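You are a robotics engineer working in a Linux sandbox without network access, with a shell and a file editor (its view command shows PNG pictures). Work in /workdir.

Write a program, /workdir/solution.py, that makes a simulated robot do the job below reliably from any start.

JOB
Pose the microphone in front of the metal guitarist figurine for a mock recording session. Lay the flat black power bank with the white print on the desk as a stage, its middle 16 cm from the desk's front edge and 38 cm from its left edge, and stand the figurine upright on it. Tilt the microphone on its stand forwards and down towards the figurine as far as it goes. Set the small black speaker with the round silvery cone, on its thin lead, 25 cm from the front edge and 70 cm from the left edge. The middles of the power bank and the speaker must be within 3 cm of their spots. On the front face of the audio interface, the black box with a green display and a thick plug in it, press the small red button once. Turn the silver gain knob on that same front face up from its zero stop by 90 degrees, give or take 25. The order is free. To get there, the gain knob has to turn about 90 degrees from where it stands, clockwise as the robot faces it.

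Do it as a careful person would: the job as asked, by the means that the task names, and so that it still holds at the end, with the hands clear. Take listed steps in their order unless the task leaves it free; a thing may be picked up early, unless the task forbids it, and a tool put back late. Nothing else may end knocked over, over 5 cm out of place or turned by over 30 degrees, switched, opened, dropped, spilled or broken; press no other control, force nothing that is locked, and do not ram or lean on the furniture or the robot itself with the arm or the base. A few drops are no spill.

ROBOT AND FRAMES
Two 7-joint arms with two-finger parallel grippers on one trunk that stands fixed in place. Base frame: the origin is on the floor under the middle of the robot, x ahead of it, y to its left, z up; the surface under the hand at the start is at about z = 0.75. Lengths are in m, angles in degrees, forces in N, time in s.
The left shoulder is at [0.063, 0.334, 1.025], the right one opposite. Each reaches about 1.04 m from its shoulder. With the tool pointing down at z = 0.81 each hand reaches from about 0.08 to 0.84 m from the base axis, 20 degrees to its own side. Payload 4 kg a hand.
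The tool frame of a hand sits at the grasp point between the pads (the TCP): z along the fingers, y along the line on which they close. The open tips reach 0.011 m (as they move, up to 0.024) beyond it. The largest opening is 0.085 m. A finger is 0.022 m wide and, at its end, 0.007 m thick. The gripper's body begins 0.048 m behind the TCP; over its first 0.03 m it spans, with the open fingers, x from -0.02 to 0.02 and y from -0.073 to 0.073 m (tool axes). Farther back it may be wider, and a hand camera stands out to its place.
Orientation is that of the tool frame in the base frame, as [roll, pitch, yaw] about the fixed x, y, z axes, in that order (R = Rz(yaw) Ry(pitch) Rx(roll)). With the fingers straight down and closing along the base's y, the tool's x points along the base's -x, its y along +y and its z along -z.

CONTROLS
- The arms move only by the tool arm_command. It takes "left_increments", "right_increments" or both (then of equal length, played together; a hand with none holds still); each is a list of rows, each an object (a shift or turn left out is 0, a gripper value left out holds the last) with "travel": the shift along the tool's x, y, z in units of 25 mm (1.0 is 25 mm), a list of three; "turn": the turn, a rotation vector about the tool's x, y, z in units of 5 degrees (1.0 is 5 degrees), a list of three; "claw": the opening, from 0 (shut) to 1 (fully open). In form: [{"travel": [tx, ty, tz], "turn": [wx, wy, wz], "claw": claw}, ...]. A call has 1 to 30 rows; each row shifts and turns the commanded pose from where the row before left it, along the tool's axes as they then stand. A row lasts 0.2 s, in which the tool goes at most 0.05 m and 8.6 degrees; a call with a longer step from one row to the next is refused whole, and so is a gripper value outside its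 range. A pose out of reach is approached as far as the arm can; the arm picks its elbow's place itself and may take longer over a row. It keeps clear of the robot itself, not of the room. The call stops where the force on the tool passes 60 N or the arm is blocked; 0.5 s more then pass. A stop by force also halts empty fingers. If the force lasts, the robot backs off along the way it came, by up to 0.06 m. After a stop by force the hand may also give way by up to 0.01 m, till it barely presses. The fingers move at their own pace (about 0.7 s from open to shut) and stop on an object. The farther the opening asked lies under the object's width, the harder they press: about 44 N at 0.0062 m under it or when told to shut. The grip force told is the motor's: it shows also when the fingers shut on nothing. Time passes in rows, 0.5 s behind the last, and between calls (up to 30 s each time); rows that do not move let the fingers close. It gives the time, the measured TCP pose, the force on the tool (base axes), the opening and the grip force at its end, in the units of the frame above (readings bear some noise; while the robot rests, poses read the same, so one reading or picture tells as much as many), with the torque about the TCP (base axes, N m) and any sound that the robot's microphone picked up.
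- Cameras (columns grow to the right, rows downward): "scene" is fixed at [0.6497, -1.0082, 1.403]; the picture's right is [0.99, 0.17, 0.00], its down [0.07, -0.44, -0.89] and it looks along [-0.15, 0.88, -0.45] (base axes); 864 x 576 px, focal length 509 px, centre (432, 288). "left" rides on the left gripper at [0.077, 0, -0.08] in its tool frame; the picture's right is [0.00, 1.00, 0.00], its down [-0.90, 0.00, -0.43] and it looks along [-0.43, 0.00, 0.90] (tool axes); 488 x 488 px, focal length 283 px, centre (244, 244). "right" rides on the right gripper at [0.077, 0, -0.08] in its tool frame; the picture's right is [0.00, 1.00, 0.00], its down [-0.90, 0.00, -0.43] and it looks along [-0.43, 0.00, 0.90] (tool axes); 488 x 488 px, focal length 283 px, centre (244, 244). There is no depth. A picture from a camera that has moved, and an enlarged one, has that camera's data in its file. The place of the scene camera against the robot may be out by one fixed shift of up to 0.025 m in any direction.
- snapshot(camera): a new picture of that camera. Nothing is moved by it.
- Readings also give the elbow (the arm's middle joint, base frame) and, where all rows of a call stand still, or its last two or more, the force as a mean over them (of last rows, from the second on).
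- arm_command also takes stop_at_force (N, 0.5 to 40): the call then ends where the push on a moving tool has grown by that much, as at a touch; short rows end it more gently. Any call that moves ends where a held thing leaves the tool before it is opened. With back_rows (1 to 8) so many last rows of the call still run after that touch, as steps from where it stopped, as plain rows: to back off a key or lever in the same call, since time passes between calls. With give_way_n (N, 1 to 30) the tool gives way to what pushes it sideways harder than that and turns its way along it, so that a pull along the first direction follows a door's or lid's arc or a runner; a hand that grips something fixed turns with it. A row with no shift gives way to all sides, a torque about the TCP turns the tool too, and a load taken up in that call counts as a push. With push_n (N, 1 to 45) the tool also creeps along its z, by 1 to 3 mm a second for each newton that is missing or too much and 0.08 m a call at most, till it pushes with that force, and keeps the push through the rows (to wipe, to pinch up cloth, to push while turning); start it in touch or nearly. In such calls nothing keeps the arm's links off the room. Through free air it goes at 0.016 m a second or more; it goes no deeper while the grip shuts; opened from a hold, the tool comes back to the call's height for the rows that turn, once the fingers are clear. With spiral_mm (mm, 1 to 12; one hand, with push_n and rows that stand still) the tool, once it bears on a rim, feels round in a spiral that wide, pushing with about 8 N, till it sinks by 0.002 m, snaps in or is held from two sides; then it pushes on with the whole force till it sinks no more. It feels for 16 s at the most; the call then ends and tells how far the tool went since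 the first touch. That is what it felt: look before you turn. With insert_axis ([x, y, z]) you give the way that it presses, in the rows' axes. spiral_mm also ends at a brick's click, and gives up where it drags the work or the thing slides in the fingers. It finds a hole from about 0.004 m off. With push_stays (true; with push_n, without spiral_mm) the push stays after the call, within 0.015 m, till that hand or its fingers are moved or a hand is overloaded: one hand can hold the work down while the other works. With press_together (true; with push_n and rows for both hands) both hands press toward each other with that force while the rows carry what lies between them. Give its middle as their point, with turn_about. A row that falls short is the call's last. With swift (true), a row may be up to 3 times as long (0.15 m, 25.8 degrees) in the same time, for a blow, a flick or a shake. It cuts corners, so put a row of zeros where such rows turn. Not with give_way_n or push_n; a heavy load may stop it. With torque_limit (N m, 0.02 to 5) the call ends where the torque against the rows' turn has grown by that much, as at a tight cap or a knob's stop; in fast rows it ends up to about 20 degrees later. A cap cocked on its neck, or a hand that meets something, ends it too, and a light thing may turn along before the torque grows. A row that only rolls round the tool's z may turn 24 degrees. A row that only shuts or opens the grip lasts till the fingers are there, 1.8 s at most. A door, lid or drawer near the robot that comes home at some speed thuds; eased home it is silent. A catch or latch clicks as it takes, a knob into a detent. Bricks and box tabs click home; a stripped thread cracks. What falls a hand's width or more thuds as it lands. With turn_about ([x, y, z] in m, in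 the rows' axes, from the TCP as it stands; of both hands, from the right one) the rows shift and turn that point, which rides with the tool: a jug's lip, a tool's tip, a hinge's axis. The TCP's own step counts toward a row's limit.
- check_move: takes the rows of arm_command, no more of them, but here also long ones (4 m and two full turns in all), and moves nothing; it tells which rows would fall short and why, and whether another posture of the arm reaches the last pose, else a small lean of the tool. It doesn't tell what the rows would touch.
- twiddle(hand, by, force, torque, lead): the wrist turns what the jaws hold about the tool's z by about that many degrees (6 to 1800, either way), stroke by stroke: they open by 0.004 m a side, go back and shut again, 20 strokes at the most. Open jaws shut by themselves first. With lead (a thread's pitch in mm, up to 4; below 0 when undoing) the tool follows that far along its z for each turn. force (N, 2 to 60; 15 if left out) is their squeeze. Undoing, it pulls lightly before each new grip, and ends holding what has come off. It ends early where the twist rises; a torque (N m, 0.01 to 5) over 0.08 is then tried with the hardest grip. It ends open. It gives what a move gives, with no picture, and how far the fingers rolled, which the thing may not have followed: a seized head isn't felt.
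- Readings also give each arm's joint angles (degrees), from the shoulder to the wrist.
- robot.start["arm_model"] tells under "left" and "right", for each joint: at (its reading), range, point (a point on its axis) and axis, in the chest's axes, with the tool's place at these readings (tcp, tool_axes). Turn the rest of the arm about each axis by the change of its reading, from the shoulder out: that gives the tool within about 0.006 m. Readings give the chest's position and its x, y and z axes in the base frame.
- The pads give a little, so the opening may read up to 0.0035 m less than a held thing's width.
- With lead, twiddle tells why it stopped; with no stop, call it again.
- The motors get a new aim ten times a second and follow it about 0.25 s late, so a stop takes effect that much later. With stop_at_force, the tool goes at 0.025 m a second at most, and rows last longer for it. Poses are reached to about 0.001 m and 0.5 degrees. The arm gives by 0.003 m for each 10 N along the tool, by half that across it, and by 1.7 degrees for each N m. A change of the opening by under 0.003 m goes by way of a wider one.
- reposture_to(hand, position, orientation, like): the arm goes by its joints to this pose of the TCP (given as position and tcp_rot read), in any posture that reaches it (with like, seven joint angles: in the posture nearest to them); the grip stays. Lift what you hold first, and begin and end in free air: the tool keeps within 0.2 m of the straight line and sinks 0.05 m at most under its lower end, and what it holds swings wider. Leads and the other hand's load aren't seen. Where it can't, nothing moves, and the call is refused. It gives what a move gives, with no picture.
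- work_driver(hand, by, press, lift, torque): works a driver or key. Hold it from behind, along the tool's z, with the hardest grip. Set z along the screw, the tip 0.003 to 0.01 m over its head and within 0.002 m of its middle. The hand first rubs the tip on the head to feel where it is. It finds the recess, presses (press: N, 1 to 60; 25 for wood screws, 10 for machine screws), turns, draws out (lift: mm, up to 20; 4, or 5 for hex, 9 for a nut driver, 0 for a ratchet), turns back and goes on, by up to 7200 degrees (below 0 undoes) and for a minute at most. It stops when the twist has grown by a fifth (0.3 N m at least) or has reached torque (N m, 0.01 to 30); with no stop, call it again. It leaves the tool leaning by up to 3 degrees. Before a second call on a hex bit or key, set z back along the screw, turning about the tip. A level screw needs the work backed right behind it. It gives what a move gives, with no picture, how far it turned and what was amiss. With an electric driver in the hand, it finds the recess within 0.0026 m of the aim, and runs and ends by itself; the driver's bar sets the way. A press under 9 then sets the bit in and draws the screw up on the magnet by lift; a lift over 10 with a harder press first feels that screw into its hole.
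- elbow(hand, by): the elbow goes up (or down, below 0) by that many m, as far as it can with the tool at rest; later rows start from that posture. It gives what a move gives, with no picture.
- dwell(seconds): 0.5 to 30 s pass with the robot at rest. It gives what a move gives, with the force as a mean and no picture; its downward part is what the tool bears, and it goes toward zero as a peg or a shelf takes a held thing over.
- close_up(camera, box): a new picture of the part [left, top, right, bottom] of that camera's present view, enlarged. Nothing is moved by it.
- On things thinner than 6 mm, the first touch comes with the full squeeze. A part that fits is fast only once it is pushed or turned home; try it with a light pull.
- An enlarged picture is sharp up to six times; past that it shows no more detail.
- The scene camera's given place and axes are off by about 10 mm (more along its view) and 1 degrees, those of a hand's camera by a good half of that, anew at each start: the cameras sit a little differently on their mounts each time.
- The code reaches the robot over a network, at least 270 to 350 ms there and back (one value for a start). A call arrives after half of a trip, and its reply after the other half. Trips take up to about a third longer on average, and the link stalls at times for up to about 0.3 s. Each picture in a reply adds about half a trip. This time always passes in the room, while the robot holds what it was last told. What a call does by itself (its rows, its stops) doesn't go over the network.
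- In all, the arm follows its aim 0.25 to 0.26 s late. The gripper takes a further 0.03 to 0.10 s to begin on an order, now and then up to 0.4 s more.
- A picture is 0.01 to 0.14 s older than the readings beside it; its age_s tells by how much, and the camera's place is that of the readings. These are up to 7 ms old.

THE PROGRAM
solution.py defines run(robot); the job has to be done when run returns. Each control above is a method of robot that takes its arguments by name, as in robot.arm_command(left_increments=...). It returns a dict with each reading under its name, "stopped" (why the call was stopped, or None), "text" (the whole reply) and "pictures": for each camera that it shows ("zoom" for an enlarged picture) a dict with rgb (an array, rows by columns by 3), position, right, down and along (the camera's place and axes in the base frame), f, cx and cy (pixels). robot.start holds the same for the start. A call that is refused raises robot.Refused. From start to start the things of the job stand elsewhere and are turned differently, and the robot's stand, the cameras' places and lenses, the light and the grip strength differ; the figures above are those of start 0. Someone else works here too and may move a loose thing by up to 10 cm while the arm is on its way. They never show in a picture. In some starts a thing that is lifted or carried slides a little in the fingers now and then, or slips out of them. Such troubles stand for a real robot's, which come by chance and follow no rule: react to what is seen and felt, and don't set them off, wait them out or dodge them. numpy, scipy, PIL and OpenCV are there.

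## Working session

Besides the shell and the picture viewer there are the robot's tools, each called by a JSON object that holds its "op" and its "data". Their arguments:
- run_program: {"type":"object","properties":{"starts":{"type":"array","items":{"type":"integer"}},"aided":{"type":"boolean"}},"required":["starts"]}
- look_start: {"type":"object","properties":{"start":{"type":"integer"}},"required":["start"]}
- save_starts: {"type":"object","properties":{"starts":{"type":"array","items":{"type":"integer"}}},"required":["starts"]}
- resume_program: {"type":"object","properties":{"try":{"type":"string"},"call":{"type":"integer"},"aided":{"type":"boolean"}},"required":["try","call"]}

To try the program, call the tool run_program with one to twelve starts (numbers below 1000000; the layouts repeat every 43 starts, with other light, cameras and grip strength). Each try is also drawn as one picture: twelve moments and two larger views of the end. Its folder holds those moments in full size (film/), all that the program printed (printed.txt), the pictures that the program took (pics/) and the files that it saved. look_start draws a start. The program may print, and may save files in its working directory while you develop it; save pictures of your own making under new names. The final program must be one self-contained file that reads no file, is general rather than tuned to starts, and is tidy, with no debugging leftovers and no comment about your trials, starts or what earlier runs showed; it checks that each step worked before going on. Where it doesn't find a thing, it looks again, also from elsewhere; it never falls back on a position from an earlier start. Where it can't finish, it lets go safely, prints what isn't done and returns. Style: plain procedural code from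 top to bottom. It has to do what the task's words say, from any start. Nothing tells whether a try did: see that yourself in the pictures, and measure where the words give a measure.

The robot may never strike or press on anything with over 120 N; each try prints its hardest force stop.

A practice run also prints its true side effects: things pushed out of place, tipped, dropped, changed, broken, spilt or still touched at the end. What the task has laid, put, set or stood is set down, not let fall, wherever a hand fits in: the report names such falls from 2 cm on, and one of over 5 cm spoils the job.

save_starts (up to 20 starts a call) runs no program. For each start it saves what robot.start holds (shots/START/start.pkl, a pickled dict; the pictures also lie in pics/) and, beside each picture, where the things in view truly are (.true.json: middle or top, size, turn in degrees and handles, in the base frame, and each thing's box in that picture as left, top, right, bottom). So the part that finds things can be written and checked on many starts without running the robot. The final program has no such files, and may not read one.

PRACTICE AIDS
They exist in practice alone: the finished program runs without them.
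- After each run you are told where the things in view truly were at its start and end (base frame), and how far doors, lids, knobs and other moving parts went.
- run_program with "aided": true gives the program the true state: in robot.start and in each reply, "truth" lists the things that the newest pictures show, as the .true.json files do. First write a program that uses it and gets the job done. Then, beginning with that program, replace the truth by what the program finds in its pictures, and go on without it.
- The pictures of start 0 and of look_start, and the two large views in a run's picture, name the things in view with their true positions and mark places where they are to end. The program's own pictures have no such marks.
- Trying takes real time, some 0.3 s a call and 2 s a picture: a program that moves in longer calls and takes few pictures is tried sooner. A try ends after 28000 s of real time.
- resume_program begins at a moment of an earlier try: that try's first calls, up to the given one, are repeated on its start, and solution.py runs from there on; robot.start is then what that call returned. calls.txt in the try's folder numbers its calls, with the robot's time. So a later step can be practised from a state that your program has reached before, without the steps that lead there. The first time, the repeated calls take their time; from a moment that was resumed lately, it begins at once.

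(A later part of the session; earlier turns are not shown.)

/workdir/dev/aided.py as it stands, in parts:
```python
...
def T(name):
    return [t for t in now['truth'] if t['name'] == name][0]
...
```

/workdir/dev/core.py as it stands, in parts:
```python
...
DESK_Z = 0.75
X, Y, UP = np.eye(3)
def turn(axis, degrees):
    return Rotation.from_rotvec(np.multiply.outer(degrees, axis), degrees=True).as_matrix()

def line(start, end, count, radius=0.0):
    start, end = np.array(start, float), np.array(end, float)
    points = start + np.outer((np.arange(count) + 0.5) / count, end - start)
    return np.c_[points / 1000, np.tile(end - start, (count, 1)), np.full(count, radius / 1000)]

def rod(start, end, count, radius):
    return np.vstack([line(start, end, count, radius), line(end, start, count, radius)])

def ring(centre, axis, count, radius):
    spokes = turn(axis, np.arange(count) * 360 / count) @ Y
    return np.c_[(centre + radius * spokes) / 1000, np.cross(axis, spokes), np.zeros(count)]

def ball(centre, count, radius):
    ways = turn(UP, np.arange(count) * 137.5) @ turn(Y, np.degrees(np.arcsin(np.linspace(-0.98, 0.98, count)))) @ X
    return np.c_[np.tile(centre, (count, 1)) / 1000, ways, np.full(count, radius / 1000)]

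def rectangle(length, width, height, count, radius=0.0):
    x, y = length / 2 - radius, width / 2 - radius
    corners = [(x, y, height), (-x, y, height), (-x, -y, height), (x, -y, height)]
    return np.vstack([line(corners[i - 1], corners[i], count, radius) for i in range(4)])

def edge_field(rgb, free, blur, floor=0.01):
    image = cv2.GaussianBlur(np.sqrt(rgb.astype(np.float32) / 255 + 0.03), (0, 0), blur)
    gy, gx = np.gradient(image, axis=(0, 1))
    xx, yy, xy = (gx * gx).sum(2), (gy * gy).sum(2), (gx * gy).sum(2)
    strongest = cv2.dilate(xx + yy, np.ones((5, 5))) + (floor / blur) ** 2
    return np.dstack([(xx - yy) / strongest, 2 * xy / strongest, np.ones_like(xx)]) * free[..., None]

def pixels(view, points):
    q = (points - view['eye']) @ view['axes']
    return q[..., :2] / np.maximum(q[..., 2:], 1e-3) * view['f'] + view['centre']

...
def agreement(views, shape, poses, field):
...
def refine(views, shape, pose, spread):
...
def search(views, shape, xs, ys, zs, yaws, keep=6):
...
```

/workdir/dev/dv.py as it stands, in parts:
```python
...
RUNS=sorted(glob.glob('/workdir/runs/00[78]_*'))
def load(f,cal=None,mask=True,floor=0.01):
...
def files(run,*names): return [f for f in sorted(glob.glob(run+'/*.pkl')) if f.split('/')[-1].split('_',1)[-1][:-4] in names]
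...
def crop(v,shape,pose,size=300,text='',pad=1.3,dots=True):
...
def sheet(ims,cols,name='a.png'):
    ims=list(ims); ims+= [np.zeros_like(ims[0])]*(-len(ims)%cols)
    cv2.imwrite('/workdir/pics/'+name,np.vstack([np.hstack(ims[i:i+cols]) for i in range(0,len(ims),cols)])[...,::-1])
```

View /workdir/pics/a.png

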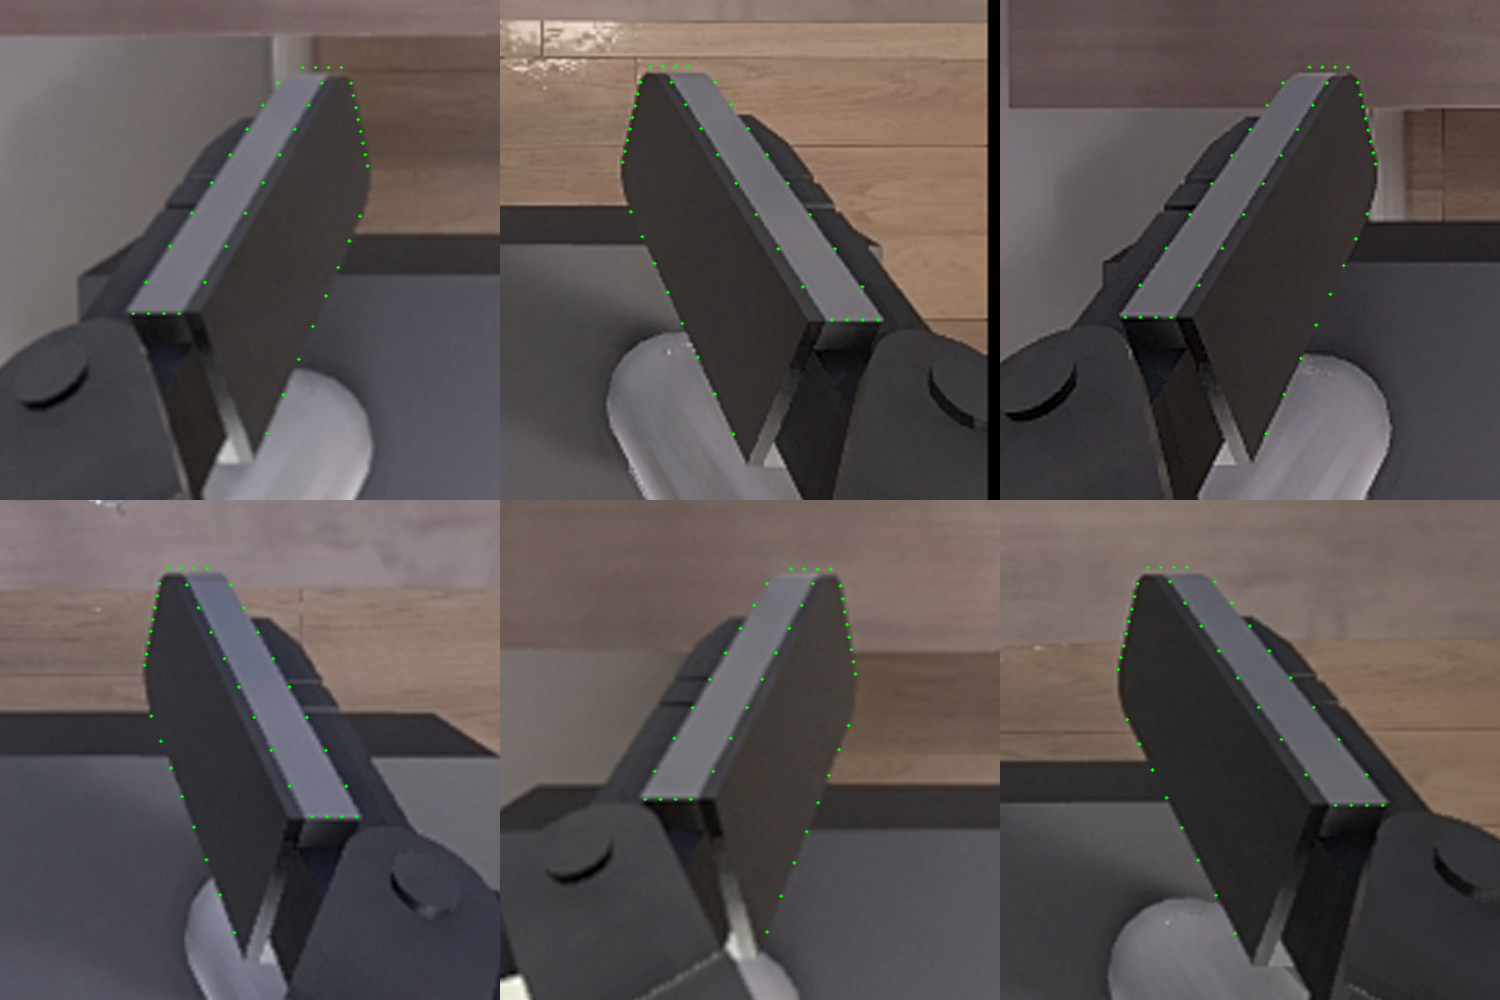

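```bash
cd /workdir/dev; cat > f2.py <<'E'
from dv import *
Rn=Rotation.from_euler('xyz',[-25.5,0,90],degrees=True).as_matrix()
E=[]
for r in RUNS:
    B={'left':[],'right':[]}
    for f in sorted(glob.glob(r+'/*.pkl')):
        d=pickle.load(open(f,'rb')); p=d['pic']; st=d['state']; h=d['hand']; n=f.split('_')[-1][:-4]
        R=np.array([p['right'],p['down'],p['along']]).T@Rn.T
        tp=np.array(p['position'])-R@[0.077,0,-0.08]; tr=np.array(st[h+'_position'])
        B[h].append(tr-tp)
        if n in('pheld','sheld') and st[h+'_width']>0.02:
            c=np.array([t for t in st['truth'] if t['name']==('power bank' if n[0]=='p' else 'small speaker')][0]['centre'])
            E.append([(c-tp)@R[:,1],(c-tr)@R[:,1],n[0]=='p'])
    print(r[13:],*[(np.mean(B[h],0)*1000).round(1) for h in B],*[(np.std(B[h],0)*1000).round(1) for h in B])
E=np.array(E)
for k in (0,1): print(np.sqrt((E[E[:,2]==k,:2]**2).mean(0))*1000)
print({k:v for k,v in p.items() if k!='rgb'})
E
python f2.py
```

```text
/007_start4 [ 1.   0.4 -0.5] [-1.3 -0.2  1.8] [0.2 0.2 0.3] [0.2 0.2 0.3]
/008_start0 [ 0.1  0.7 -0.3] [-0.6 -0.8  1.3] [0.2 0.2 0.2] [0.4 0.4 0.2]
/008_start1 [0.3 1.1 2.8] [-0.2 -1.   1.8] [1.4 1.1 0.5] [0.2 0.5 0.4]
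/008_start11 [ 0.1 -1.1 -0.3] [0.7 1.  1.7] [0.3 0.3 0.3] [0.2 0.4 0.3]
/008_start15 [-0.7  0.2 -0.3] [ 0.6 -0.5  1.2] [0.2 0.4 0.3] [0.2 0.3 0.2]
/008_start18 [ 0.7 -0.6 -0.3] [-0.4  0.8  1.6] [0.3 0.3 0.3] [0.2 0.3 0.4]
/008_start2 [-0.6  0.5  0.1] [ 0.3 -0.8  2.7] [0.3 0.3 0.4] [0.6 0.4 0.3]
/008_start3 [ 0.9  0.1 -0.2] [-0.8  0.4  1.3] [0.3 0.3 0.4] [0.3 0.4 0.3]
/008_start5 [ 0.4  0.9 -0.3] [-1.  -0.3  1.4] [0.3 0.3 0.3] [0.2 0.3 0.3]
/008_start6 [ 0.4 -0.9 -0.4] [0.2 1.  1.5] [0.2 0.3 0.3] [0.3 0.3 0.4]
/008_start7 [ 0.4 -0.7 -0.2] [0.2 0.8 1.2] [0.3 0.3 0.3] [0.3 0.3 0.3]
/008_start8 [-0.   0.9 -0.4] [-0.2 -0.8  1.4] [0.2 0.5 0.3] [0.3 0.4 0.5]
/008_start9 [ 0.3 -0.7 -0.2] [0.1 0.5 1.3] [0.3 0.4 0.4] [0.3 0.5 0.3]
[0.794 0.377]
[0.667 0.306]
{'position': array([ 0.396, -0.422,  1.271]), 'right': array([-0.   , -1.   , -0.006]), 'down': array([-1.   ,  0.   ,  0.005]), 'along': array([-0.005,  0.006, -1.   ]), 'f': 283.0, 'cx': 244.0, 'cy': 244.0, 'age_s': 0.048}
```

```bash
cd /workdir/dev; cat >> core.py <<'E'

def finger(side):
    inner, middle, outer = side * 42.5, side * 43.7, side * 49.1
    return np.vstack([line((11, middle, -25), (11, middle, 7), 8), line((11, outer, -25), (11, outer, 7), 8),
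                      line((-11, inner, -25), (-11, inner, 7), 8), line((-7, inner, 11), (7, inner, 11), 8),
                      line((11, middle, -26.2), (11, outer, -26.2), 4), line((9.7, inner, 10), (9.7, outer, 10), 4)])
FINGERS = np.vstack([finger(1), finger(-1)])
E
python - <<'E'
s=open('dv.py').read()
s=s.replace("""    v['T']=""","""    v['given']=R
    if cal is not None:
        v['axes']=R@Rotation.from_rotvec(cal[h][3:]).as_matrix(); v['eye']=v['tcp']+v['axes']@cal[h][:3]
    v['T']=""")
open('dv.py','w').write(s)
E
cat > f3.py <<'E'
from dv import *
sift=cv2.SIFT_create(contrastThreshold=0.02,enable_precise_upscale=True)
mask=np.full((488,488),255,np.uint8)
cv2.fillPoly(mask,[np.array([[0,350],[90,265],[185,265],[185,410],[303,410],[303,265],[398,265],[488,350],[488,488],[0,488]])],0)
def rot(V,off):
    for v in V:
        k,v['d']=sift.detectAndCompute(cv2.cvtColor(v['rgb'],cv2.COLOR_RGB2GRAY),mask)
        v['ray']=np.c_[(np.array([x.pt for x in k])-v['centre'])/v['f'],np.ones(len(k))]
    def epi(a,b,ra,rb,x):
        Ra,Rb=[v['given']@Rotation.from_rotvec(x[:3] if v['hand']=='left' else x[3:]).as_matrix() for v in (a,b)]
        t=b['tcp']+Rb@off[b['hand']]-a['tcp']-Ra@off[a['hand']]
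        n=np.cross(t,ra@Ra.T)
        return 283*(n*(rb@Rb.T)).sum(1)/np.linalg.norm(n,axis=1)
    P=[]
    for a,b in itertools.combinations(V,2):
        if np.linalg.norm(a['eye']-b['eye'])<0.05: continue
        m=np.array([(x.queryIdx,x.trainIdx) for x,y in cv2.BFMatcher().knnMatch(a['d'],b['d'],k=2) if x.distance<0.7*y.distance])
        if len(m)>5: P.append((a,b,a['ray'][m[:,0]],b['ray'][m[:,1]]))
    x=np.zeros(6)
    for sc in (3,0.6):
        r=least_squares(lambda x:np.concatenate([epi(*p,x) for p in P]+[x*30]),x,loss='cauchy',f_scale=sc,x_scale=0.01); x=r.x
    return x,(abs(r.fun)<1).sum()
out={}
for r in RUNS:
    A=[load(f,mask=False) for f in files(r,'startleft','startright','survey')]
    off={}
    for k,h in enumerate(('left','right')):
        V=[dict(v,eye=np.array([0.077,0,-0.08]),axes=v['tool'].T@v['axes']) for v in A if v['hand']==h]
        g=np.arange(-0.024,0.0241,0.0015)
        p,s=search(V,FINGERS,g,g,g,0,keep=3)[0]
        off[h]=np.mean([(v['eye']-p[:3])@v['axes'] for v in V],0)
    x,n=rot(A,off)
    y,n2=rot(A+[load(f) for f in files(r,'phigh','shigh','pfar','mic','micdone','gdone')],off)
    print(r[13:],n,n2,(y*1000).round(1),((x-y)*1000).round(1))
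    out[r]=dict(left=np.r_[off['left'],x[:3]],right=np.r_[off['right'],x[3:]])
pickle.dump(out,open('cal2.pkl','wb'))
E
python f3.py; cd ..; python - <<'E'
import pickle,glob,numpy as np,cv2
ims=[]
for f in sorted(glob.glob('runs/00[78]*/*shover.pkl'))[:10]:
    im=pickle.load(open(f,'rb'))['pic']['rgb'][180:310,179:309]
    ims.append(((cv2.resize(im,(390,390),interpolation=cv2.INTER_CUBIC)/255)**0.6*255).astype(np.uint8))
cv2.imwrite('pics/a.png',np.vstack([np.hstack(ims[:5]),np.hstack(ims[5:])])[...,::-1])
E
```

```text
/007_start4 315 983 [  2.4 -15.3   6.9  -7.3   2.4  -2.4] [-0.1  0.2 -1.   0.   0.4 -0.4]
/008_start0 381 977 [ -0.9  -7.6   2.7 -11.2  -4.1  -1.4] [ 0.8  0.  -0.9  0.1 -0.2 -0.4]
/008_start1 391 1253 [ 2.  -0.6  0.1  7.3 -0.4  4.6] [ 0.2 -0.1  0.3 -0.1 -0.1 -0.1]
/008_start11 371 1084 [ -6.1  -1.5  -5.3  -0.6   2.3 -11.4] [ 0.1  0.1 -0.2  0.2  0.1 -0.2]
/008_start15 393 1282 [ 5.5 -8.8  5.3 -3.2  3.9  8.4] [ 0.2  0.2 -0.7  0.   0.  -0.1]
/008_start18 316 1177 [  6.9   6.8  -0.1 -13.   -1.    2.2] [ 1.2 -0.7 -0.9  0.4 -0.1 -0.2]
/008_start2 338 964 [ 9.6 -3.3 -4.5  5.   0.3 -4.1] [-0.3 -0.3  0.8  0.1 -0.1 -0.1]
/008_start3 383 1186 [ 2.6  1.3  5.1  4.1 -2.4  4.6] [ 0.5  0.2 -0.6  0.2  0.1  0.1]
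/008_start5 333 970 [-0.2  0.8 -3.8 -4.3 -5.5  2.6] [0.9 0.1 0.5 0.1 0.  0.3]
/008_start6 391 1139 [-0.3  1.3 -7.6 -2.   2.6 -5.5] [-0.1  0.3 -0.4  0.3 -0.2 -0.1]
/008_start7 590 1557 [-11.4   3.2  -3.4   8.5  17.   -6. ] [ 0.   0.4 -1.1  0.   0.   0.1]
/008_start8 396 1044 [  3.2   2.5  -0.4 -10.9   9.1   3.6] [-0.1  0.4 -1.9  0.1  0.   0.4]
/008_start9 319 907 [ 9.  -3.8 -4.7 -6.3  2.9  8. ] [ 0.4  0.2  0.2  0.1  0.2 -0.5]
```

View /workdir/pics/a.png

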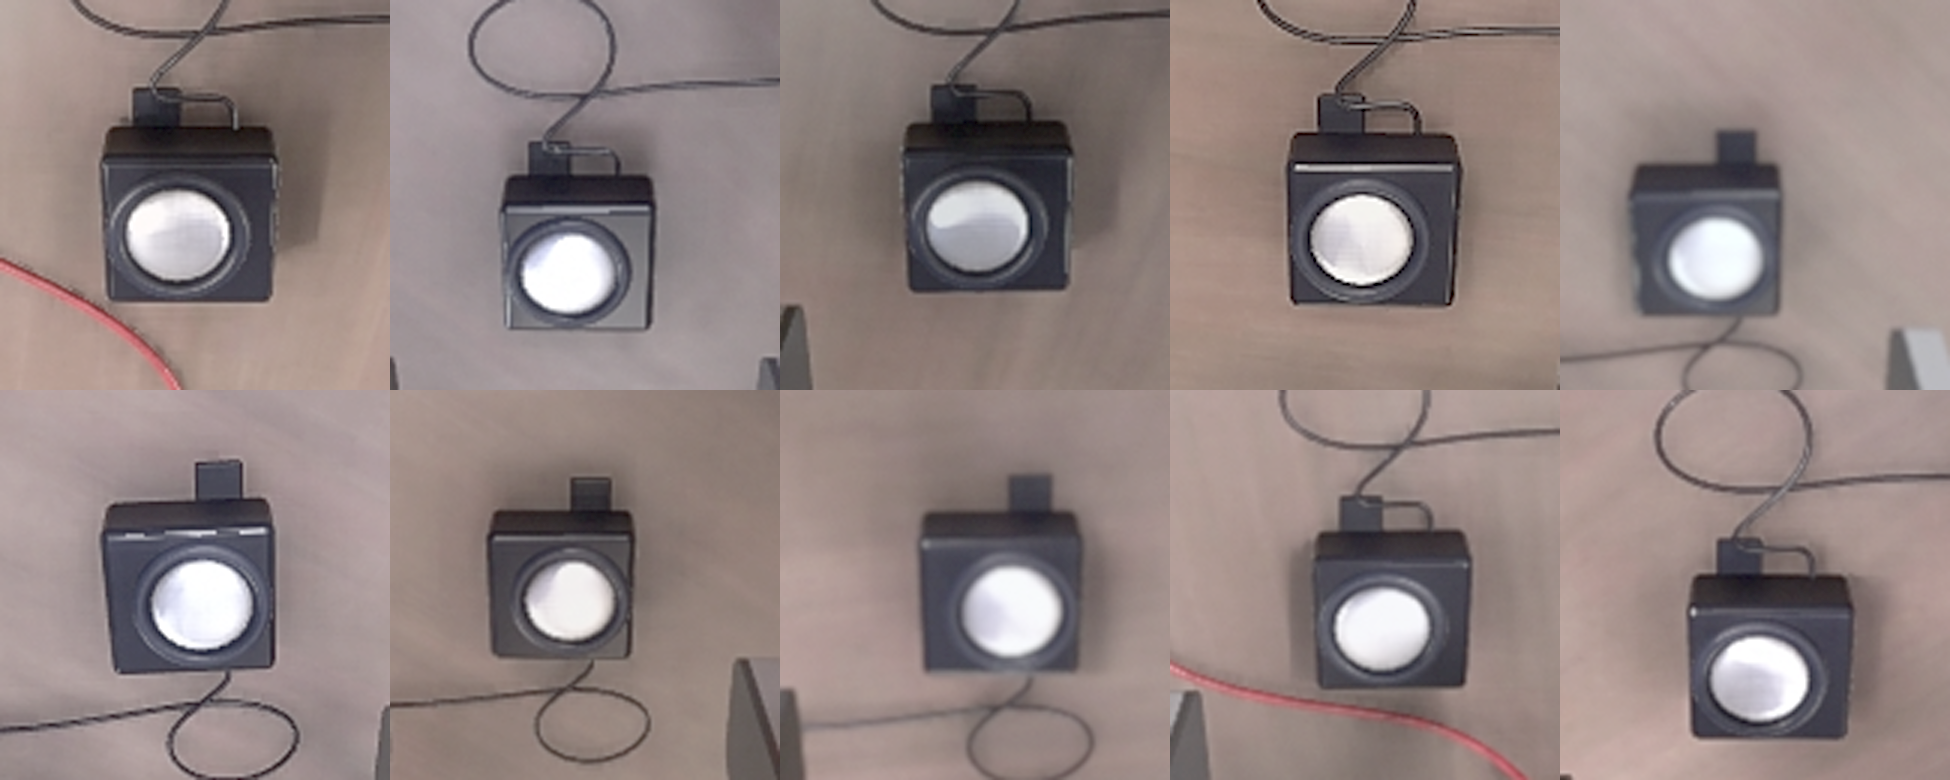

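```bash
cd /workdir/dev; cat >> core.py <<'E'
BANK = rectangle(100, 66, 10, 12, 10)
SPEAKER = np.vstack([rectangle(31, 31, 15.5, 8), ring((0, 2.3, 15.5), UP, 24, 9)])
FIGURINE = np.vstack([rectangle(65, 44, 2, 10) - [0.0024, 0, 0, 0, 0, 0, 0], ring((0, 0, 168), UP, 32, 14), line((64,-12,139),(-30,-10,85),12)])
E
cat >> dv.py <<'E'
import os
CAL=pickle.load(open('/workdir/dev/cal2.pkl','rb'))
NAME={'p':'power bank','g':'guitarist figurine','s':'small speaker'}
def truth(v,k):
    t=v['T'].get(NAME[k])
    if t is None: return None
    c=np.array(t['centre']); yaw=t['yaw']
    if k=='g': c=c+turn(UP,yaw-5)@[-0.0071,0.0017,0]; yaw+=24.4
    if k=='p': yaw+=90
    return np.array([c[0],c[1],t['foot_top_z'][0],yaw])
def wrap(a,p=360): return (a+p/2)%p-p/2
E
cat > f4.py <<'E'
from dv import *
ims=[]
for r in RUNS[1:5]:
    for f in files(r,'survey')[2:5:2]+files(r,'ghigh')[:1]+files(r,'gat')[:1]+files(r,'gdone')[-1:]+files(r,'final')[:1]:
        v=load(f,CAL[r]); ims.append(crop(v,FIGURINE,truth(v,'g'),320,v['n']))
sheet(ims,6)
E
python f4.py
```

```text
(no output)
```

View /workdir/pics/a.png

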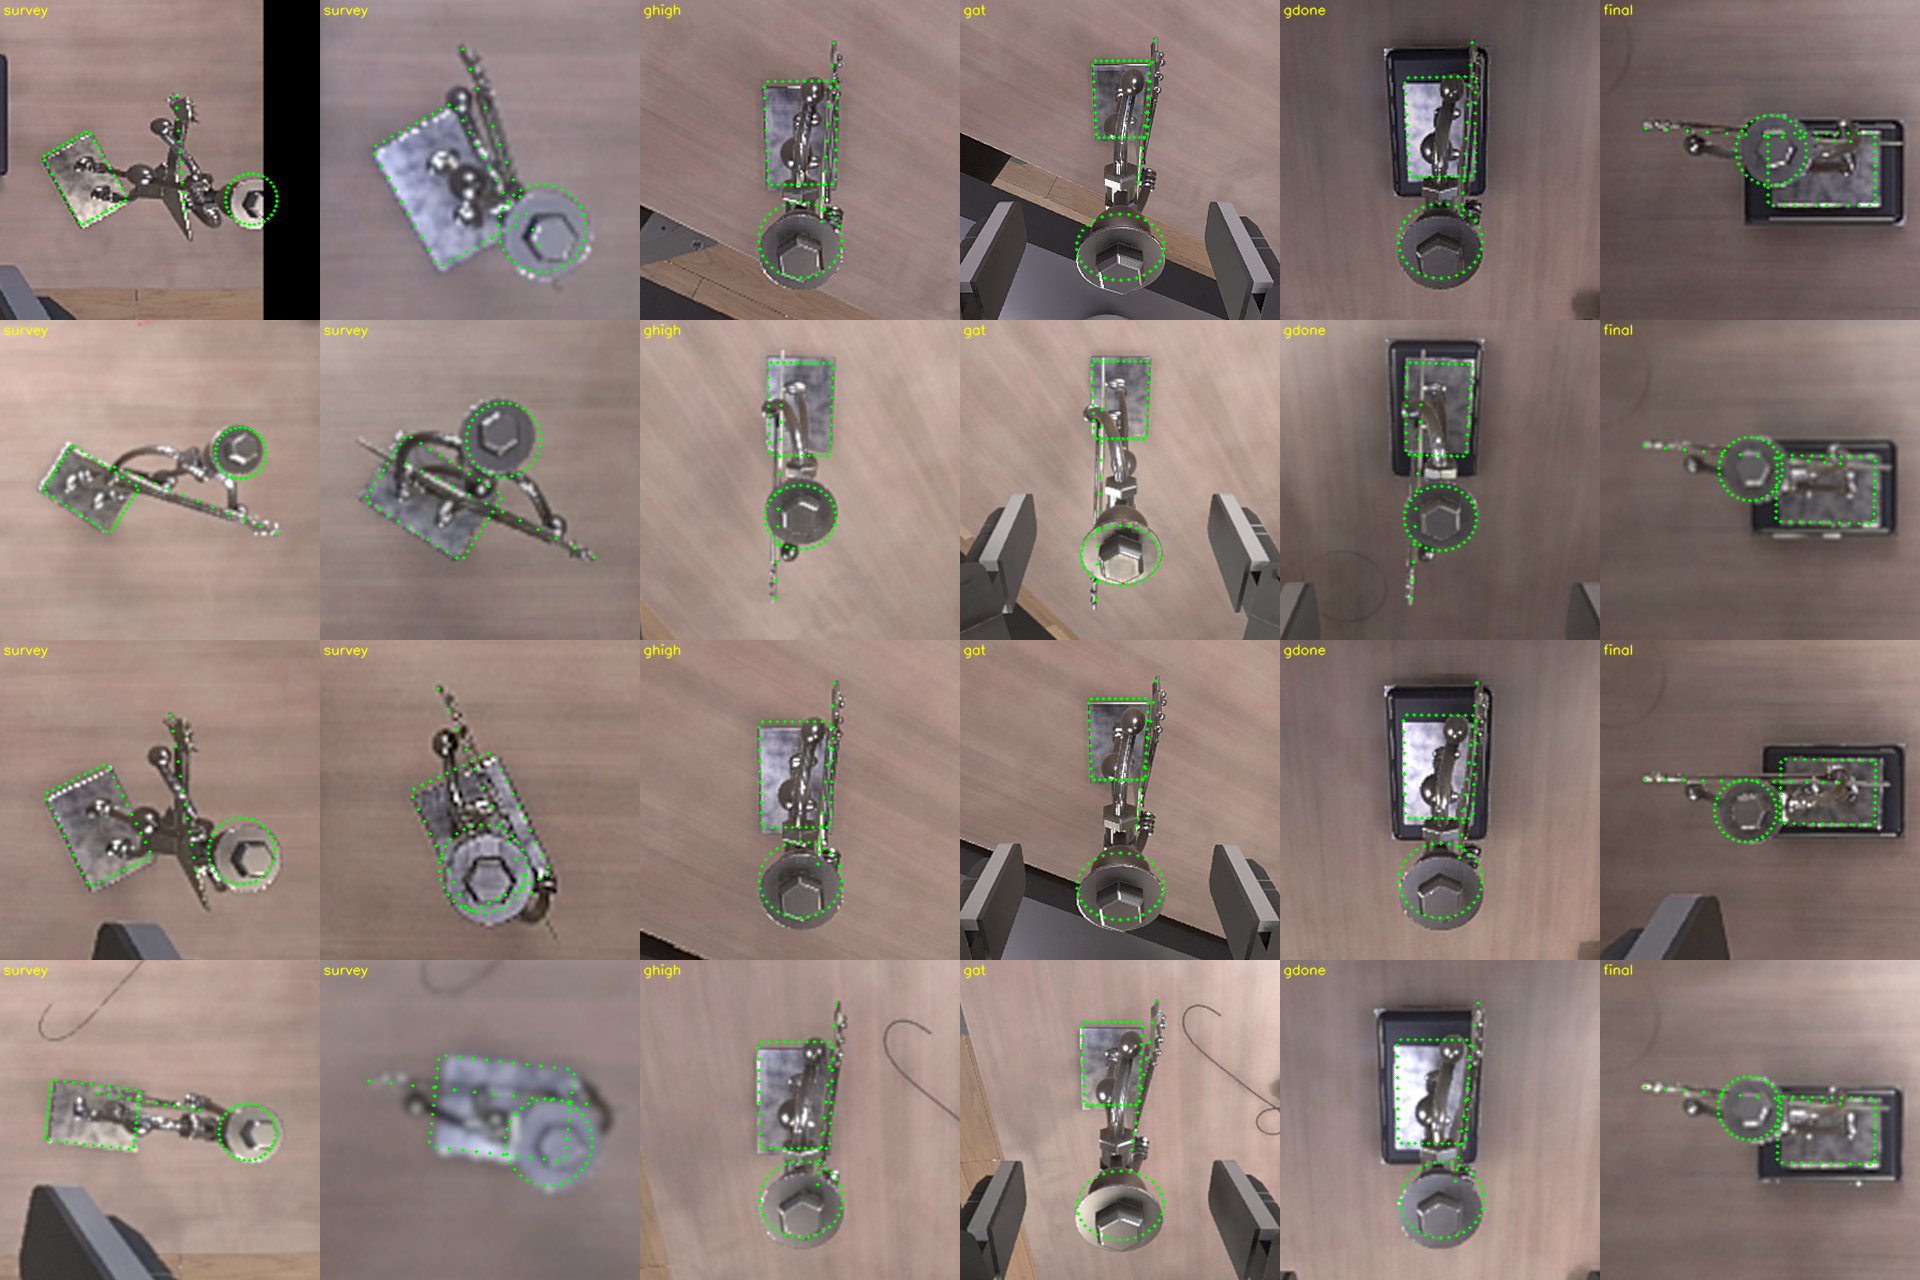

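```bash
cd /workdir/dev; cat >> dv.py <<'E'
def slim(v):
    return {k:v[k] for k in v if k not in('st','free')}
def fitshape(fn,x,groups,step=1.0,rounds=(('soft',1.5),('sharp',0.8),('sharp',0.4),('sharp',0.2)),fixed=()):
    x=np.array(x,float); step=np.broadcast_to(step,x.shape)
    def sc(x,field):
        s=fn(x); return np.mean([agreement(V,s,p[None],field)[0] for V,p in groups])
    for field,k in rounds:
        best=sc(x,field)
        for it in range(6):
            imp=False
            for i in range(len(x)):
                if i in fixed: continue
                for d in (1,-1):
                    y=x.copy(); y[i]+=d*k*step[i]; s=sc(y,field)
                    if s>best+1e-5: x,best,imp=y,s,True; break
            if not imp: break
    print(x.round(1).tolist(),round(float(best),3))
    return x
E
cat > f5.py <<'E'
from dv import *
G=[]
for r in RUNS:
    V=[slim(load(f,CAL[r])) for f in files(r,'startleft','startright')+files(r,'survey')[1:]+files(r,'ghigh')[:1]+files(r,'gat')[:1]+files(r,'phigh')[:1]]
    G.append((V,truth(V[0],'g')))
def tring(x):
    s=ring((0,0,0),UP,32,x[3]); R=turn(Y,x[4])@turn(X,x[5])
    return np.c_[s[:,:3]@R.T+x[:3]/1000,s[:,3:6]@R.T,s[:,6]]
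def plate(x):
    s=rectangle(x[2],x[3],x[4],10); R=turn(UP,x[5])
    return np.c_[s[:,:3]@R.T+[x[0]/1000,x[1]/1000,0],s[:,3:6]@R.T,s[:,6]]
fitshape(tring,[-2,0,168,14,0,0],G,[1,1,1,.5,3,3])
fitshape(tring,[-2,0,168,14,0,0],G,[1,1,1,.5,3,3],fixed=(4,5))
fitshape(plate,[-4,0,65,44,2,0],G)
fitshape(lambda x:ball(x[:3],20,x[3]),[10,2,83.5,8],G)
fitshape(lambda x:ball(x[:3],20,x[3]),[44,-5,120,5.5],G)
fitshape(lambda x:rod((55,x[0],x[1]),(-15,x[2],x[3]),12,x[4]),[-12,134,-10,94,2],G)
E
time python f5.py
```

```text
[-3.1, 0.2, 170.5, 13.8, -1.2, -1.2] 0.409
[-3.1, 0.0, 170.5, 13.8, 0.0, 0.0] 0.404
[-5.9, 0.0, 66.5, 46.7, 1.6, 0.0] 0.243
[8.3, 1.8, 84.7, 7.6] 0.195
[42.5, -5.4, 119.4, 4.9] 0.22
[-12.7, 139.2, -12.2, 76.6, 2.6] 0.224
real	0m8.834s
user	0m7.890s
sys	0m0.925s
```

```bash
cd /workdir/dev; sed -i "s/if k=='g': c=c+turn(UP,yaw-5)@\[-0.0071,0.0017,0\]; yaw+=24.4/if k=='g': c=c+turn(UP,yaw-5)@[-0.0071,0.0017,0]; yaw+=24.4; c=c+turn(UP,yaw)@[-0.0031,0,0]/" dv.py
cat > f5.py <<'E'
from dv import *
def fig(x):
    return np.vstack([ring((0,0,x[0]),UP,32,x[1]),rectangle(x[4],x[5],x[6],10)+[x[2]/1000,x[3]/1000,0,0,0,0,0]])
G=[]; x=[170.5,13.8,-2.8,0,66,46,2]
for r in RUNS:
    V=[slim(load(f,CAL[r])) for f in files(r,'startleft','startright')+files(r,'survey')[1:]+files(r,'ghigh')[:1]+files(r,'gat')[:1]+files(r,'phigh')[:1]]
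    G.append((V,truth(V[0],'g')))
for it in range(2):
    G=[(V,refine(V,fig(x),p,[.001,.001,0,1.5])[0]) for V,p in G]
    x=fitshape(fig,x,G,rounds=(('sharp',0.8),('sharp',0.3)))
for V,p in G: print(((p-truth(V[0],'g'))*[1000,1000,1000,1]).round(1),[round(float(agreement([v],fig(x),p[None],'sharp')[0]),2) for v in V])
fitshape(lambda x:ball(x[:3],20,x[3]),[11.4,2,84.5,7.6],G)
fitshape(lambda x:ball(x[:3],20,x[3]),[45.6,-5.4,119.4,5],G)
for z in (85,92,99):
  fitshape(lambda x:rod((55,x[0],x[1]),(0,x[2],x[3]),12,x[4]),[-12,134,-12,z+5,2.5],G,rounds=(('sharp',0.8),('sharp',0.3)))
E
time python f5.py
cat > f6.py <<'E'
from dv import *
def bank(x): return rectangle(x[0],x[1],x[2],12,x[3])
def spk(x): return np.vstack([rectangle(x[0],x[1],x[2],8,x[3]), ring((x[4], x[5], x[6]), UP, 24, x[7])])
for k,fn,x in (('p',bank,[100,66,10,10]),('s',spk,[31,31,15,0,0,2,15,9]),('s',spk,[31,31,8,8,0,-2,15,9])):
    G=[]
    for r in RUNS:
        V=[slim(load(f,CAL[r])) for f in files(r,'startleft','startright')+files(r,'survey')[1:]+files(r,k+'high')[:1]+files(r,k+'hover')[:1]]
        G.append((V,truth(V[-1],k)))
    x=fitshape(fn,x,G)
    G=[(V,refine(V,fn(x),p,[.001,.001,0,1.5])[0]) for V,p in G]
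    for V,p in G[:6]: print(((p-truth(V[-1],k))*[1000,1000,1000,1]).round(1),[round(float(agreement([v],fn(x),p[None],'sharp')[0]),2) for v in V])
E
python f6.py
```

```text
[170.5, 13.8, -2.8, 0.0, 66.3, 46.0, 2.0] 0.318
[170.5, 13.8, -2.8, 0.0, 66.3, 46.0, 2.0] 0.318
[-0.1  0.7  0.  -0.8] [0.26, 0.33, 0.0, 0.28, 0.23, 0.22, 0.21, 0.33, 0.37, 0.33]
[0.1 0.1 0.  1.2] [0.32, 0.25, 0.34, 0.33, 0.0, 0.21, 0.37, 0.26, 0.31, 0.15]
[0.  0.  0.  1.7] [0.36, 0.16, 0.26, 0.31, 0.0, 0.26, 0.25, 0.36, 0.23, 0.19]
[-0.1  0.1  0.   0.3] [0.34, 0.27, 0.09, 0.24, 0.18, 0.27, 0.22, 0.29, 0.26, 0.41]
[-0.6 -0.2  0.  -0.5] [0.42, 0.27, 0.45, 0.21, 0.0, 0.27, 0.22, 0.29, 0.44, 0.3]
[ 0.4 -0.2  0.  -0.3] [0.36, 0.26, 0.29, 0.25, 0.0, 0.24, 0.42, 0.5, 0.44, 0.32]
[-0.5 -0.   0.   0.6] [0.45, 0.26, 0.12, 0.35, 0.06, 0.42, 0.42, 0.23, 0.37, 0.23]
[-0.2  0.1  0.   0.6] [0.46, 0.34, 0.13, 0.31, 0.07, 0.33, 0.29, 0.3, 0.4, 0.27]
[-0.2 -0.2  0.   0.1] [0.4, 0.29, 0.2, 0.23, 0.0, 0.27, 0.22, 0.14, 0.33, 0.47]
[ 0.   0.3  0.  -0.2] [0.39, 0.25, 0.25, 0.41, 0.0, 0.23, 0.24, 0.33, 0.3, 0.27]
[ 0.1 -0.8  0.   1.4] [0.45, 0.26, 0.06, 0.26, 0.14, 0.15, 0.28, 0.36, 0.41, 0.28]
[ 0.1 -0.   0.  -0.1] [0.33, 0.32, 0.0, 0.22, 0.17, 0.29, 0.21, 0.47, 0.52, 0.34]
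[-0.5  0.7  0.   0.1] [0.41, 0.3, 0.13, 0.4, 0.11, 0.29, 0.22, 0.35, 0.31, 0.1]
[11.4, 1.6, 84.5, 7.6] 0.195
[45.4, -5.6, 120.0, 5.0] 0.212
[-12.8, 137.5, -12.5, 86.6, 2.5] 0.226
[-13.4, 135.2, -12.0, 90.4, 2.5] 0.215
[-13.3, 133.3, -11.5, 97.4, 2.5] 0.198
[99.3, 66.0, 8.5, 11.1] 0.657
[0.4 0.1 0.  0.1] [0.59, 0.73, 0.0, 0.52, 0.85, 0.74, 0.0, 0.45, 0.64]
[0.4 0.4 0.  0.1] [0.78, 0.76, 0.38, 0.89, 0.46, 0.75, 0.63, 0.6, 0.66]
[-0.2  0.1  0.   0.1] [0.86, 0.79, 0.0, 0.87, 0.79, 0.56, 0.84, 0.46, 0.62]
[ 0.  -0.4  0.   0.1] [0.77, 0.59, 0.0, 0.85, 0.69, 0.63, 0.23, 0.55, 0.62]
[ 0.  -0.4  0.   0.1] [0.61, 0.63, 0.0, 0.66, 0.81, 0.75, 0.1, 0.5, 0.77]
[ 1.1 -0.   0.  -0.1] [0.66, 0.78, 0.0, 0.59, 0.79, 0.58, 0.0, 0.46, 0.72]
[28.0, 30.2, 15.2, 2.4, 0.2, -1.9, 15.8, 9.0] 0.491
[-0.1  0.2  0.  -0.1] [-0.01, 0.38, 0.54, 0.37, 0.0, 0.54, 0.39, 0.55, 0.66]
[0.3 0.6 0.  0.1] [0.37, 0.2, 0.47, 0.0, 0.0, 0.41, 0.49, 0.64, 0.65]
[-0.3  0.2  0.   0.1] [0.3, 0.34, 0.47, 0.23, 0.0, 0.44, 0.46, 0.62, 0.65]
[-0.4 -0.3  0.   0.1] [0.46, 0.49, 0.53, 0.52, 0.0, 0.49, 0.5, 0.64, 0.74]
[-0.5 -0.2  0.  -0.3] [0.35, 0.37, 0.57, 0.46, 0.0, 0.44, 0.52, 0.57, 0.68]
[ 0.  -0.   0.   0.4] [0.0, 0.41, 0.2, 0.45, 0.0, 0.55, 0.54, 0.55, 0.66]
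[32.0, 32.1, 8.0, 15.8, 0.2, -1.8, 15.8, 9.0] 0.511
[-0.1 -0.1  0.   0.3] [0.11, 0.46, 0.46, 0.52, 0.0, 0.55, 0.4, 0.54, 0.69]
[ 0.2  0.4  0.  -0.8] [0.42, 0.31, 0.53, 0.0, 0.0, 0.51, 0.62, 0.58, 0.77]
[-0.5 -0.   0.   2.7] [0.48, 0.47, 0.57, 0.47, 0.0, 0.53, 0.36, 0.62, 0.62]
[-0.4 -0.4  0.   0.7] [0.58, 0.57, 0.53, 0.59, 0.0, 0.54, 0.38, 0.59, 0.75]
[-0.5 -0.3  0.   7.9] [0.39, 0.44, 0.53, 0.43, 0.0, 0.46, 0.42, 0.64, 0.78]
[ 0.1  0.2  0.  -1.2] [0.0, 0.5, 0.37, 0.41, 0.0, 0.53, 0.58, 0.56, 0.61]
real	0m9.088s
user	0m8.373s
sys	0m0.740s
```

```bash
cd /workdir/dev; python - <<'E'
s=open('core.py').read()
s=s[:s.index('BANK =')]+'''BANK = rectangle(99.5, 66, 9, 12, 10)
SPEAKER = np.vstack([rectangle(29, 30.5, 15, 6), rectangle(29, 30.5, 1, 6), ring((0, -1.9, 15.8), UP, 36, 9)])
FIGURINE = np.vstack([rectangle(66.3, 46, 2, 10) - [0.0028, 0, 0, 0, 0, 0, 0], ring((0, 0, 170.5), UP, 32, 13.8),
   rod((55,-12.8,137.5),(0,-12.5,86.6),10,2.5), ball((45.4,-5.6,120),8,5), ball((11.4,1.6,84.5),8,7.6)])
'''
open('core.py','w').write(s)
E
cat > f7.py <<'E'
from dv import *
for r in RUNS:
    V=[load(f,CAL[r]) for f in files(r,'startleft','startright')+files(r,'survey')[2:5:2]]
    top=V[0]['T']['desk front strip']['top']; front,left=top[0]-0.145,top[1]+0.87
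    out=r[13:]
    for k,shape,step,yaws,per in (('p',BANK,0.006,np.arange(0,180,15),180),('s',SPEAKER,0.005,np.arange(0,90,30),90),('g',FIGURINE,0.004,np.arange(0,360,20),360)):
        t=time.time()
        F=search(V,shape,np.arange(front,front+0.55,step),np.arange(left-1.15,left-0.15,step),DESK_Z,yaws)
        T=[truth(v,k) for v in V if truth(v,k) is not None][0]
        e=(F[0][0]-T)*[1000,1000,1000,1]; e[3]=wrap(e[3],per)
        false=[s for p,s in F if np.linalg.norm((p-T)[:2])>0.02]
        out+=f" | {k} {e[[0,1,3]].round(0)} {F[0][1]:.2f} {F[1][1]:.2f} false {max(false+[0]):.2f} {time.time()-t:.0f}s"
    print(out,flush=True)
E
python f7.py
```

```text
/007_start4 | p [1. 1. 0.] 0.71 0.52 false 0.47 1s | s [ 1.  3. 12.] 0.38 0.22 false 0.22 0s | g [1. 1. 0.] 0.24 0.17 false 0.17 3s
/008_start0 | p [1. 0. 0.] 0.83 0.83 false 0.51 1s | s [ -1.   5. -44.] 0.34 0.20 false 0.20 0s | g [1. 1. 1.] 0.29 0.18 false 0.18 3s
/008_start1 | p [-0.  1.  0.] 0.78 0.78 false 0.34 1s | s [-0.  3. 15.] 0.37 0.18 false 0.18 0s | g [-1.  0.  2.] 0.28 0.17 false 0.17 3s
/008_start11 | p [ 1. -0. -0.] 0.76 0.53 false 0.53 1s | s [-1.  3. -8.] 0.37 0.19 false 0.19 0s | g [-0.  0. -0.] 0.28 0.18 false 0.18 3s
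/008_start15 | p [0. 0. 0.] 0.67 0.67 false 0.47 1s | s [ 2.  1. 22.] 0.40 0.21 false 0.21 0s | g [-1.  1. -1.] 0.28 0.18 false 0.18 3s
/008_start18 | p [2. 1. 0.] 0.70 0.70 false 0.33 1s | s [1. 0. 1.] 0.46 0.20 false 0.20 0s | g [ 1.  0. -1.] 0.23 0.18 false 0.14 3s
/008_start2 | p [1. 0. 0.] 0.69 0.50 false 0.48 1s | s [-1.  1. -0.] 0.32 0.17 false 0.17 0s | g [-1.  0.  0.] 0.34 0.34 false 0.12 3s
/008_start3 | p [ 1. -0. -0.] 0.71 0.71 false 0.39 1s | s [0. 0. 1.] 0.44 0.20 false 0.20 0s | g [-0.  0.  0.] 0.31 0.16 false 0.16 3s
/008_start5 | p [ 1. -1.  0.] 0.72 0.52 false 0.50 1s | s [-1.  1. -4.] 0.41 0.19 false 0.19 0s | g [ 0. -0. -0.] 0.29 0.16 false 0.16 3s
/008_start6 | p [0. 0. 0.] 0.67 0.55 false 0.49 1s | s [-1.  3. 12.] 0.40 0.19 false 0.19 0s | g [-0.  0.  1.] 0.30 0.19 false 0.18 3s
/008_start7 | p [ 1. -0. -0.] 0.71 0.59 false 0.50 1s | s [ -2.   1. -17.] 0.39 0.21 false 0.21 0s | g [ 0. -0.  0.] 0.25 0.18 false 0.18 3s
/008_start8 | p [ 1. -0.  0.] 0.75 0.57 false 0.50 1s | s [ 1.  1. -1.] 0.39 0.22 false 0.22 0s | g [ 0. -0.  1.] 0.24 0.16 false 0.16 3s
/008_start9 | p [ 0.  1. -0.] 0.76 0.76 false 0.46 1s | s [-0.  1. -0.] 0.45 0.22 false 0.22 0s | g [-0.  1. -1.] 0.32 0.19 false 0.15 3s
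```

```bash
cd /workdir/dev; cat > f8.py <<'E'
from dv import *
import dv
def mk(power,win,fl,sharp):
    def ef(rgb, free, blur, floor=0.01):
        if blur<1: blur=sharp
        image = cv2.GaussianBlur(np.sqrt(rgb.astype(np.float32) / 255 + 0.03), (0, 0), blur)
        gy, gx = np.gradient(image, axis=(0, 1))
        xx, yy, xy = (gx * gx).sum(2), (gy * gy).sum(2), (gx * gy).sum(2)
        m=xx+yy+1e-9
        s=(m/(cv2.dilate(m, np.ones((win, win))) + (fl / blur) ** 2))**power/m
        return np.dstack([(xx - yy)*s, 2 * xy*s, np.ones_like(xx)]) * free[..., None]
    return ef
PARTS={'p':np.split(BANK,4),'s':[SPEAKER[:48],SPEAKER[48:]],'g':[FIGURINE[:40],FIGURINE[40:72],FIGURINE[72:]]}
for cfg in [(1,5,0.01,0.8),(0.5,5,0.01,0.8),(1,3,0.01,0.8),(0.5,3,0.02,0.8),(0.5,5,0.02,0.6)]:
  dv.edge_field=mk(*cfg); res={}
  for r in RUNS[::2]:
    V=[load(f,CAL[r]) for f in files(r,'startleft','startright')+files(r,'survey')[2:5:2]]
    top=V[0]['T']['desk front strip']['top']; front,left=top[0]-0.145,top[1]+0.87
    for k,shape,step,yaws,per in (('p',BANK,0.006,np.arange(0,180,15),180),('s',SPEAKER,0.005,np.arange(0,360,40),90),('g',FIGURINE,0.005,np.arange(0,360,30),360)):
        F=search(V,shape,np.arange(front,front+0.55,step),np.arange(left-1.15,left-0.15,step),DESK_Z,yaws,keep=10)
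        T=[truth(v,k) for v in V if truth(v,k) is not None][0]
        for p,s in F:
            w=min(agreement(V,q,p[None],'sharp')[0] for q in PARTS[k]); d=np.linalg.norm((p-T)[:2])
            if d>0.02: res.setdefault(k+'f',[]).append((s,w))
            elif p is F[0][0]: res.setdefault(k+'t',[]).append((s,w))
  print(cfg,*[(k,len(res[k+'t']),np.min(res[k+'t'],0).round(2),np.max(res[k+'f'],0).round(2)) for k in 'psg'],flush=True)
E
python f8.py | sed 's/array//g; s/, dtype=float32//g'
```

```text
(1, 5, 0.01, 0.8) ('p', 7, ([0.67, 0.41]), ([0.54, 0.37])) ('s', 7, ([0.26, 0.14]), ([0.22, 0.2 ])) ('g', 7, ([0.24, 0.15]), ([0.18, 0.1 ]))
(0.5, 5, 0.01, 0.8) ('p', 7, ([0.76, 0.47]), ([0.61, 0.49])) ('s', 7, ([0.33, 0.19]), ([0.29, 0.27])) ('g', 7, ([0.32, 0.21]), ([0.22, 0.14]))
(1, 3, 0.01, 0.8) ('p', 7, ([0.71, 0.45]), ([0.56, 0.34])) ('s', 7, ([0.3, 0.2]), ([0.26, 0.23])) ('g', 7, ([0.29, 0.2 ]), ([0.2 , 0.12]))
(0.5, 3, 0.02, 0.8) ('p', 7, ([0.77, 0.49]), ([0.6 , 0.39])) ('s', 7, ([0.35, 0.22]), ([0.3 , 0.27])) ('g', 7, ([0.34, 0.25]), ([0.24, 0.11]))
(0.5, 5, 0.02, 0.6) ('p', 7, ([0.72, 0.44]), ([0.58, 0.36])) ('s', 7, ([0.32, 0.16]), ([0.27, 0.25])) ('g', 7, ([0.29, 0.21]), ([0.21, 0.09]))
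```

```bash
cd /workdir/dev; python - <<'E'
s=open('core.py').read()
a=s.index('def edge_field'); b=s.index('def pixels')
s=s[:a]+'''def edge_field(rgb, free, blur, floor=None):
    image = cv2.GaussianBlur(np.sqrt(rgb.astype(np.float32) / 255 + 0.03), (0, 0), blur)
    gy, gx = np.gradient(image, axis=(0, 1))
    xx, yy, xy = (gx * gx).sum(2), (gy * gy).sum(2), (gx * gy).sum(2)
    power = xx + yy + 1e-9
    norm = np.sqrt(power * (cv2.dilate(power, np.ones((3, 3))) + (0.02 / blur) ** 2))
    return np.dstack([(xx - yy) / norm, 2 * xy / norm, np.ones_like(xx)]) * free[..., None]

'''+s[b:]
open('core.py','w').write(s)
E
cat > f9.py <<'E'
from dv import *
from scipy.signal import find_peaks
for r in RUNS:
    V=[load(f,CAL[r]) for f in files(r,'startleft','startright','survey')]
    top=V[0]['T']['desk front strip']['top']; front,left=top[0]-0.145,top[1]+0.87
    xs=np.arange(0,0.5,0.001); s=agreement(V,line((0,-450,0),(0,450,0),90),np.c_[xs,0*xs,0*xs+DESK_Z,0*xs],'sharp')
    ys=np.arange(0.2,0.9,0.001); s2=agreement(V,line((20,0,0),(220,0,0),40),np.c_[0*ys+front,ys,0*ys+DESK_Z,0*ys],'sharp')
    f=lambda xs,s,t:' '.join(f"{(xs[i]-t)*1000:.0f}:{s[i]:.2f}" for i in sorted(find_peaks(s,distance=8)[0],key=lambda i:-s[i])[:4])
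    print(r[13:],f(xs,s,front),'|',f(ys,s2,left),'| inside',s[xs>front+0.015].max().round(2),s2[ys<left-0.015].max().round(2))
E
python f9.py
```

```text
/007_start4 -144:0.66 -0:0.64 -118:0.39 -135:0.35 | -5:0.61 15:0.55 95:0.54 118:0.43 | inside 0.26 0.06
/008_start0 1:0.66 -94:0.64 -68:0.36 -83:0.19 | -6:0.58 74:0.49 9:0.38 60:0.37 | inside 0.18 0.05
/008_start1 -1:0.70 -95:0.63 -70:0.43 -87:0.34 | 82:0.58 12:0.50 68:0.47 -6:0.46 | inside 0.15 0.06
/008_start11 0:0.69 -45:0.64 -19:0.41 -36:0.35 | 11:0.54 83:0.47 -7:0.43 66:0.37 | inside 0.18 0.08
/008_start15 -95:0.71 -1:0.67 -70:0.42 -86:0.35 | 81:0.50 14:0.49 -6:0.48 66:0.40 | inside 0.18 0.06
/008_start18 -0:0.62 -144:0.61 -118:0.41 -135:0.34 | 73:0.63 -6:0.49 60:0.47 122:0.42 | inside 0.18 0.06
/008_start2 0:0.68 -95:0.65 -70:0.45 -87:0.36 | 74:0.71 -5:0.56 60:0.56 121:0.48 | inside 0.18 0.05
/008_start3 -94:0.69 0:0.69 -69:0.43 -86:0.33 | 81:0.59 65:0.52 15:0.47 -6:0.46 | inside 0.2 0.07
/008_start5 0:0.68 -94:0.61 -68:0.39 -86:0.30 | 67:0.55 -8:0.48 86:0.47 7:0.42 | inside 0.2 0.05
/008_start6 0:0.66 -95:0.65 -69:0.34 -87:0.31 | 83:0.55 104:0.48 11:0.46 -6:0.43 | inside 0.17 0.07
/008_start7 -44:0.70 0:0.67 -31:0.39 -20:0.37 | 90:0.44 -8:0.43 117:0.41 10:0.41 | inside 0.2 0.14
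/008_start8 0:0.71 -94:0.68 -69:0.42 -83:0.22 | -6:0.63 95:0.56 17:0.48 9:0.46 | inside 0.17 0.18
/008_start9 -144:0.75 -0:0.65 -119:0.39 -134:0.32 | -5:0.56 17:0.48 97:0.48 52:0.39 | inside 0.14 0.21
```

```bash
cd /workdir/dev; cat > f10.py <<'E'
from dv import *
def mic(tilt=0):
    R=turn(-Y,tilt)
    return np.vstack([ball(R@[-42.7,0,116.4],30,23.5),ball((0,0,0),12,8),line((0,0,0),(0,0,-150),15)])
ims=[]
for r in RUNS[1:4]:
    for f in files(r,'mic','micdone'):
        v=load(f,CAL[r]); p=np.r_[v['T']['microphone']['pivot'],17.5]
        ims.append(crop(v,mic(45 if 'done' in v['n'] else 0),p,390,v['n'],1.2))
print(v['T']['microphone'],[k for k in v['T']])
sheet(ims,5)
E
python f10.py
```

```text
{'name': 'microphone', 'centre': [0.708, 0.18, 1.103], 'handles': [[0.71, 0.181, 1.103]], 'moves': 'turns', 'axis': [0.3, -0.95, 0.0], 'pivot': [0.77, 0.199, 1.058], 'now': 25.0, 'shut_open': [-25.0, 25.0]} ['power bank', 'desk front strip', 'guitarist figurine', 'microphone', 'phantom power button', 'gain knob', 'small speaker', 'head thumb screw', 'microphone lead', 'microphone pole', 'white wiring sheet', 'white test notes sheet', 'mute box lead', 'orange paper sheet', 'copper pipe', 'lever arch file']
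```

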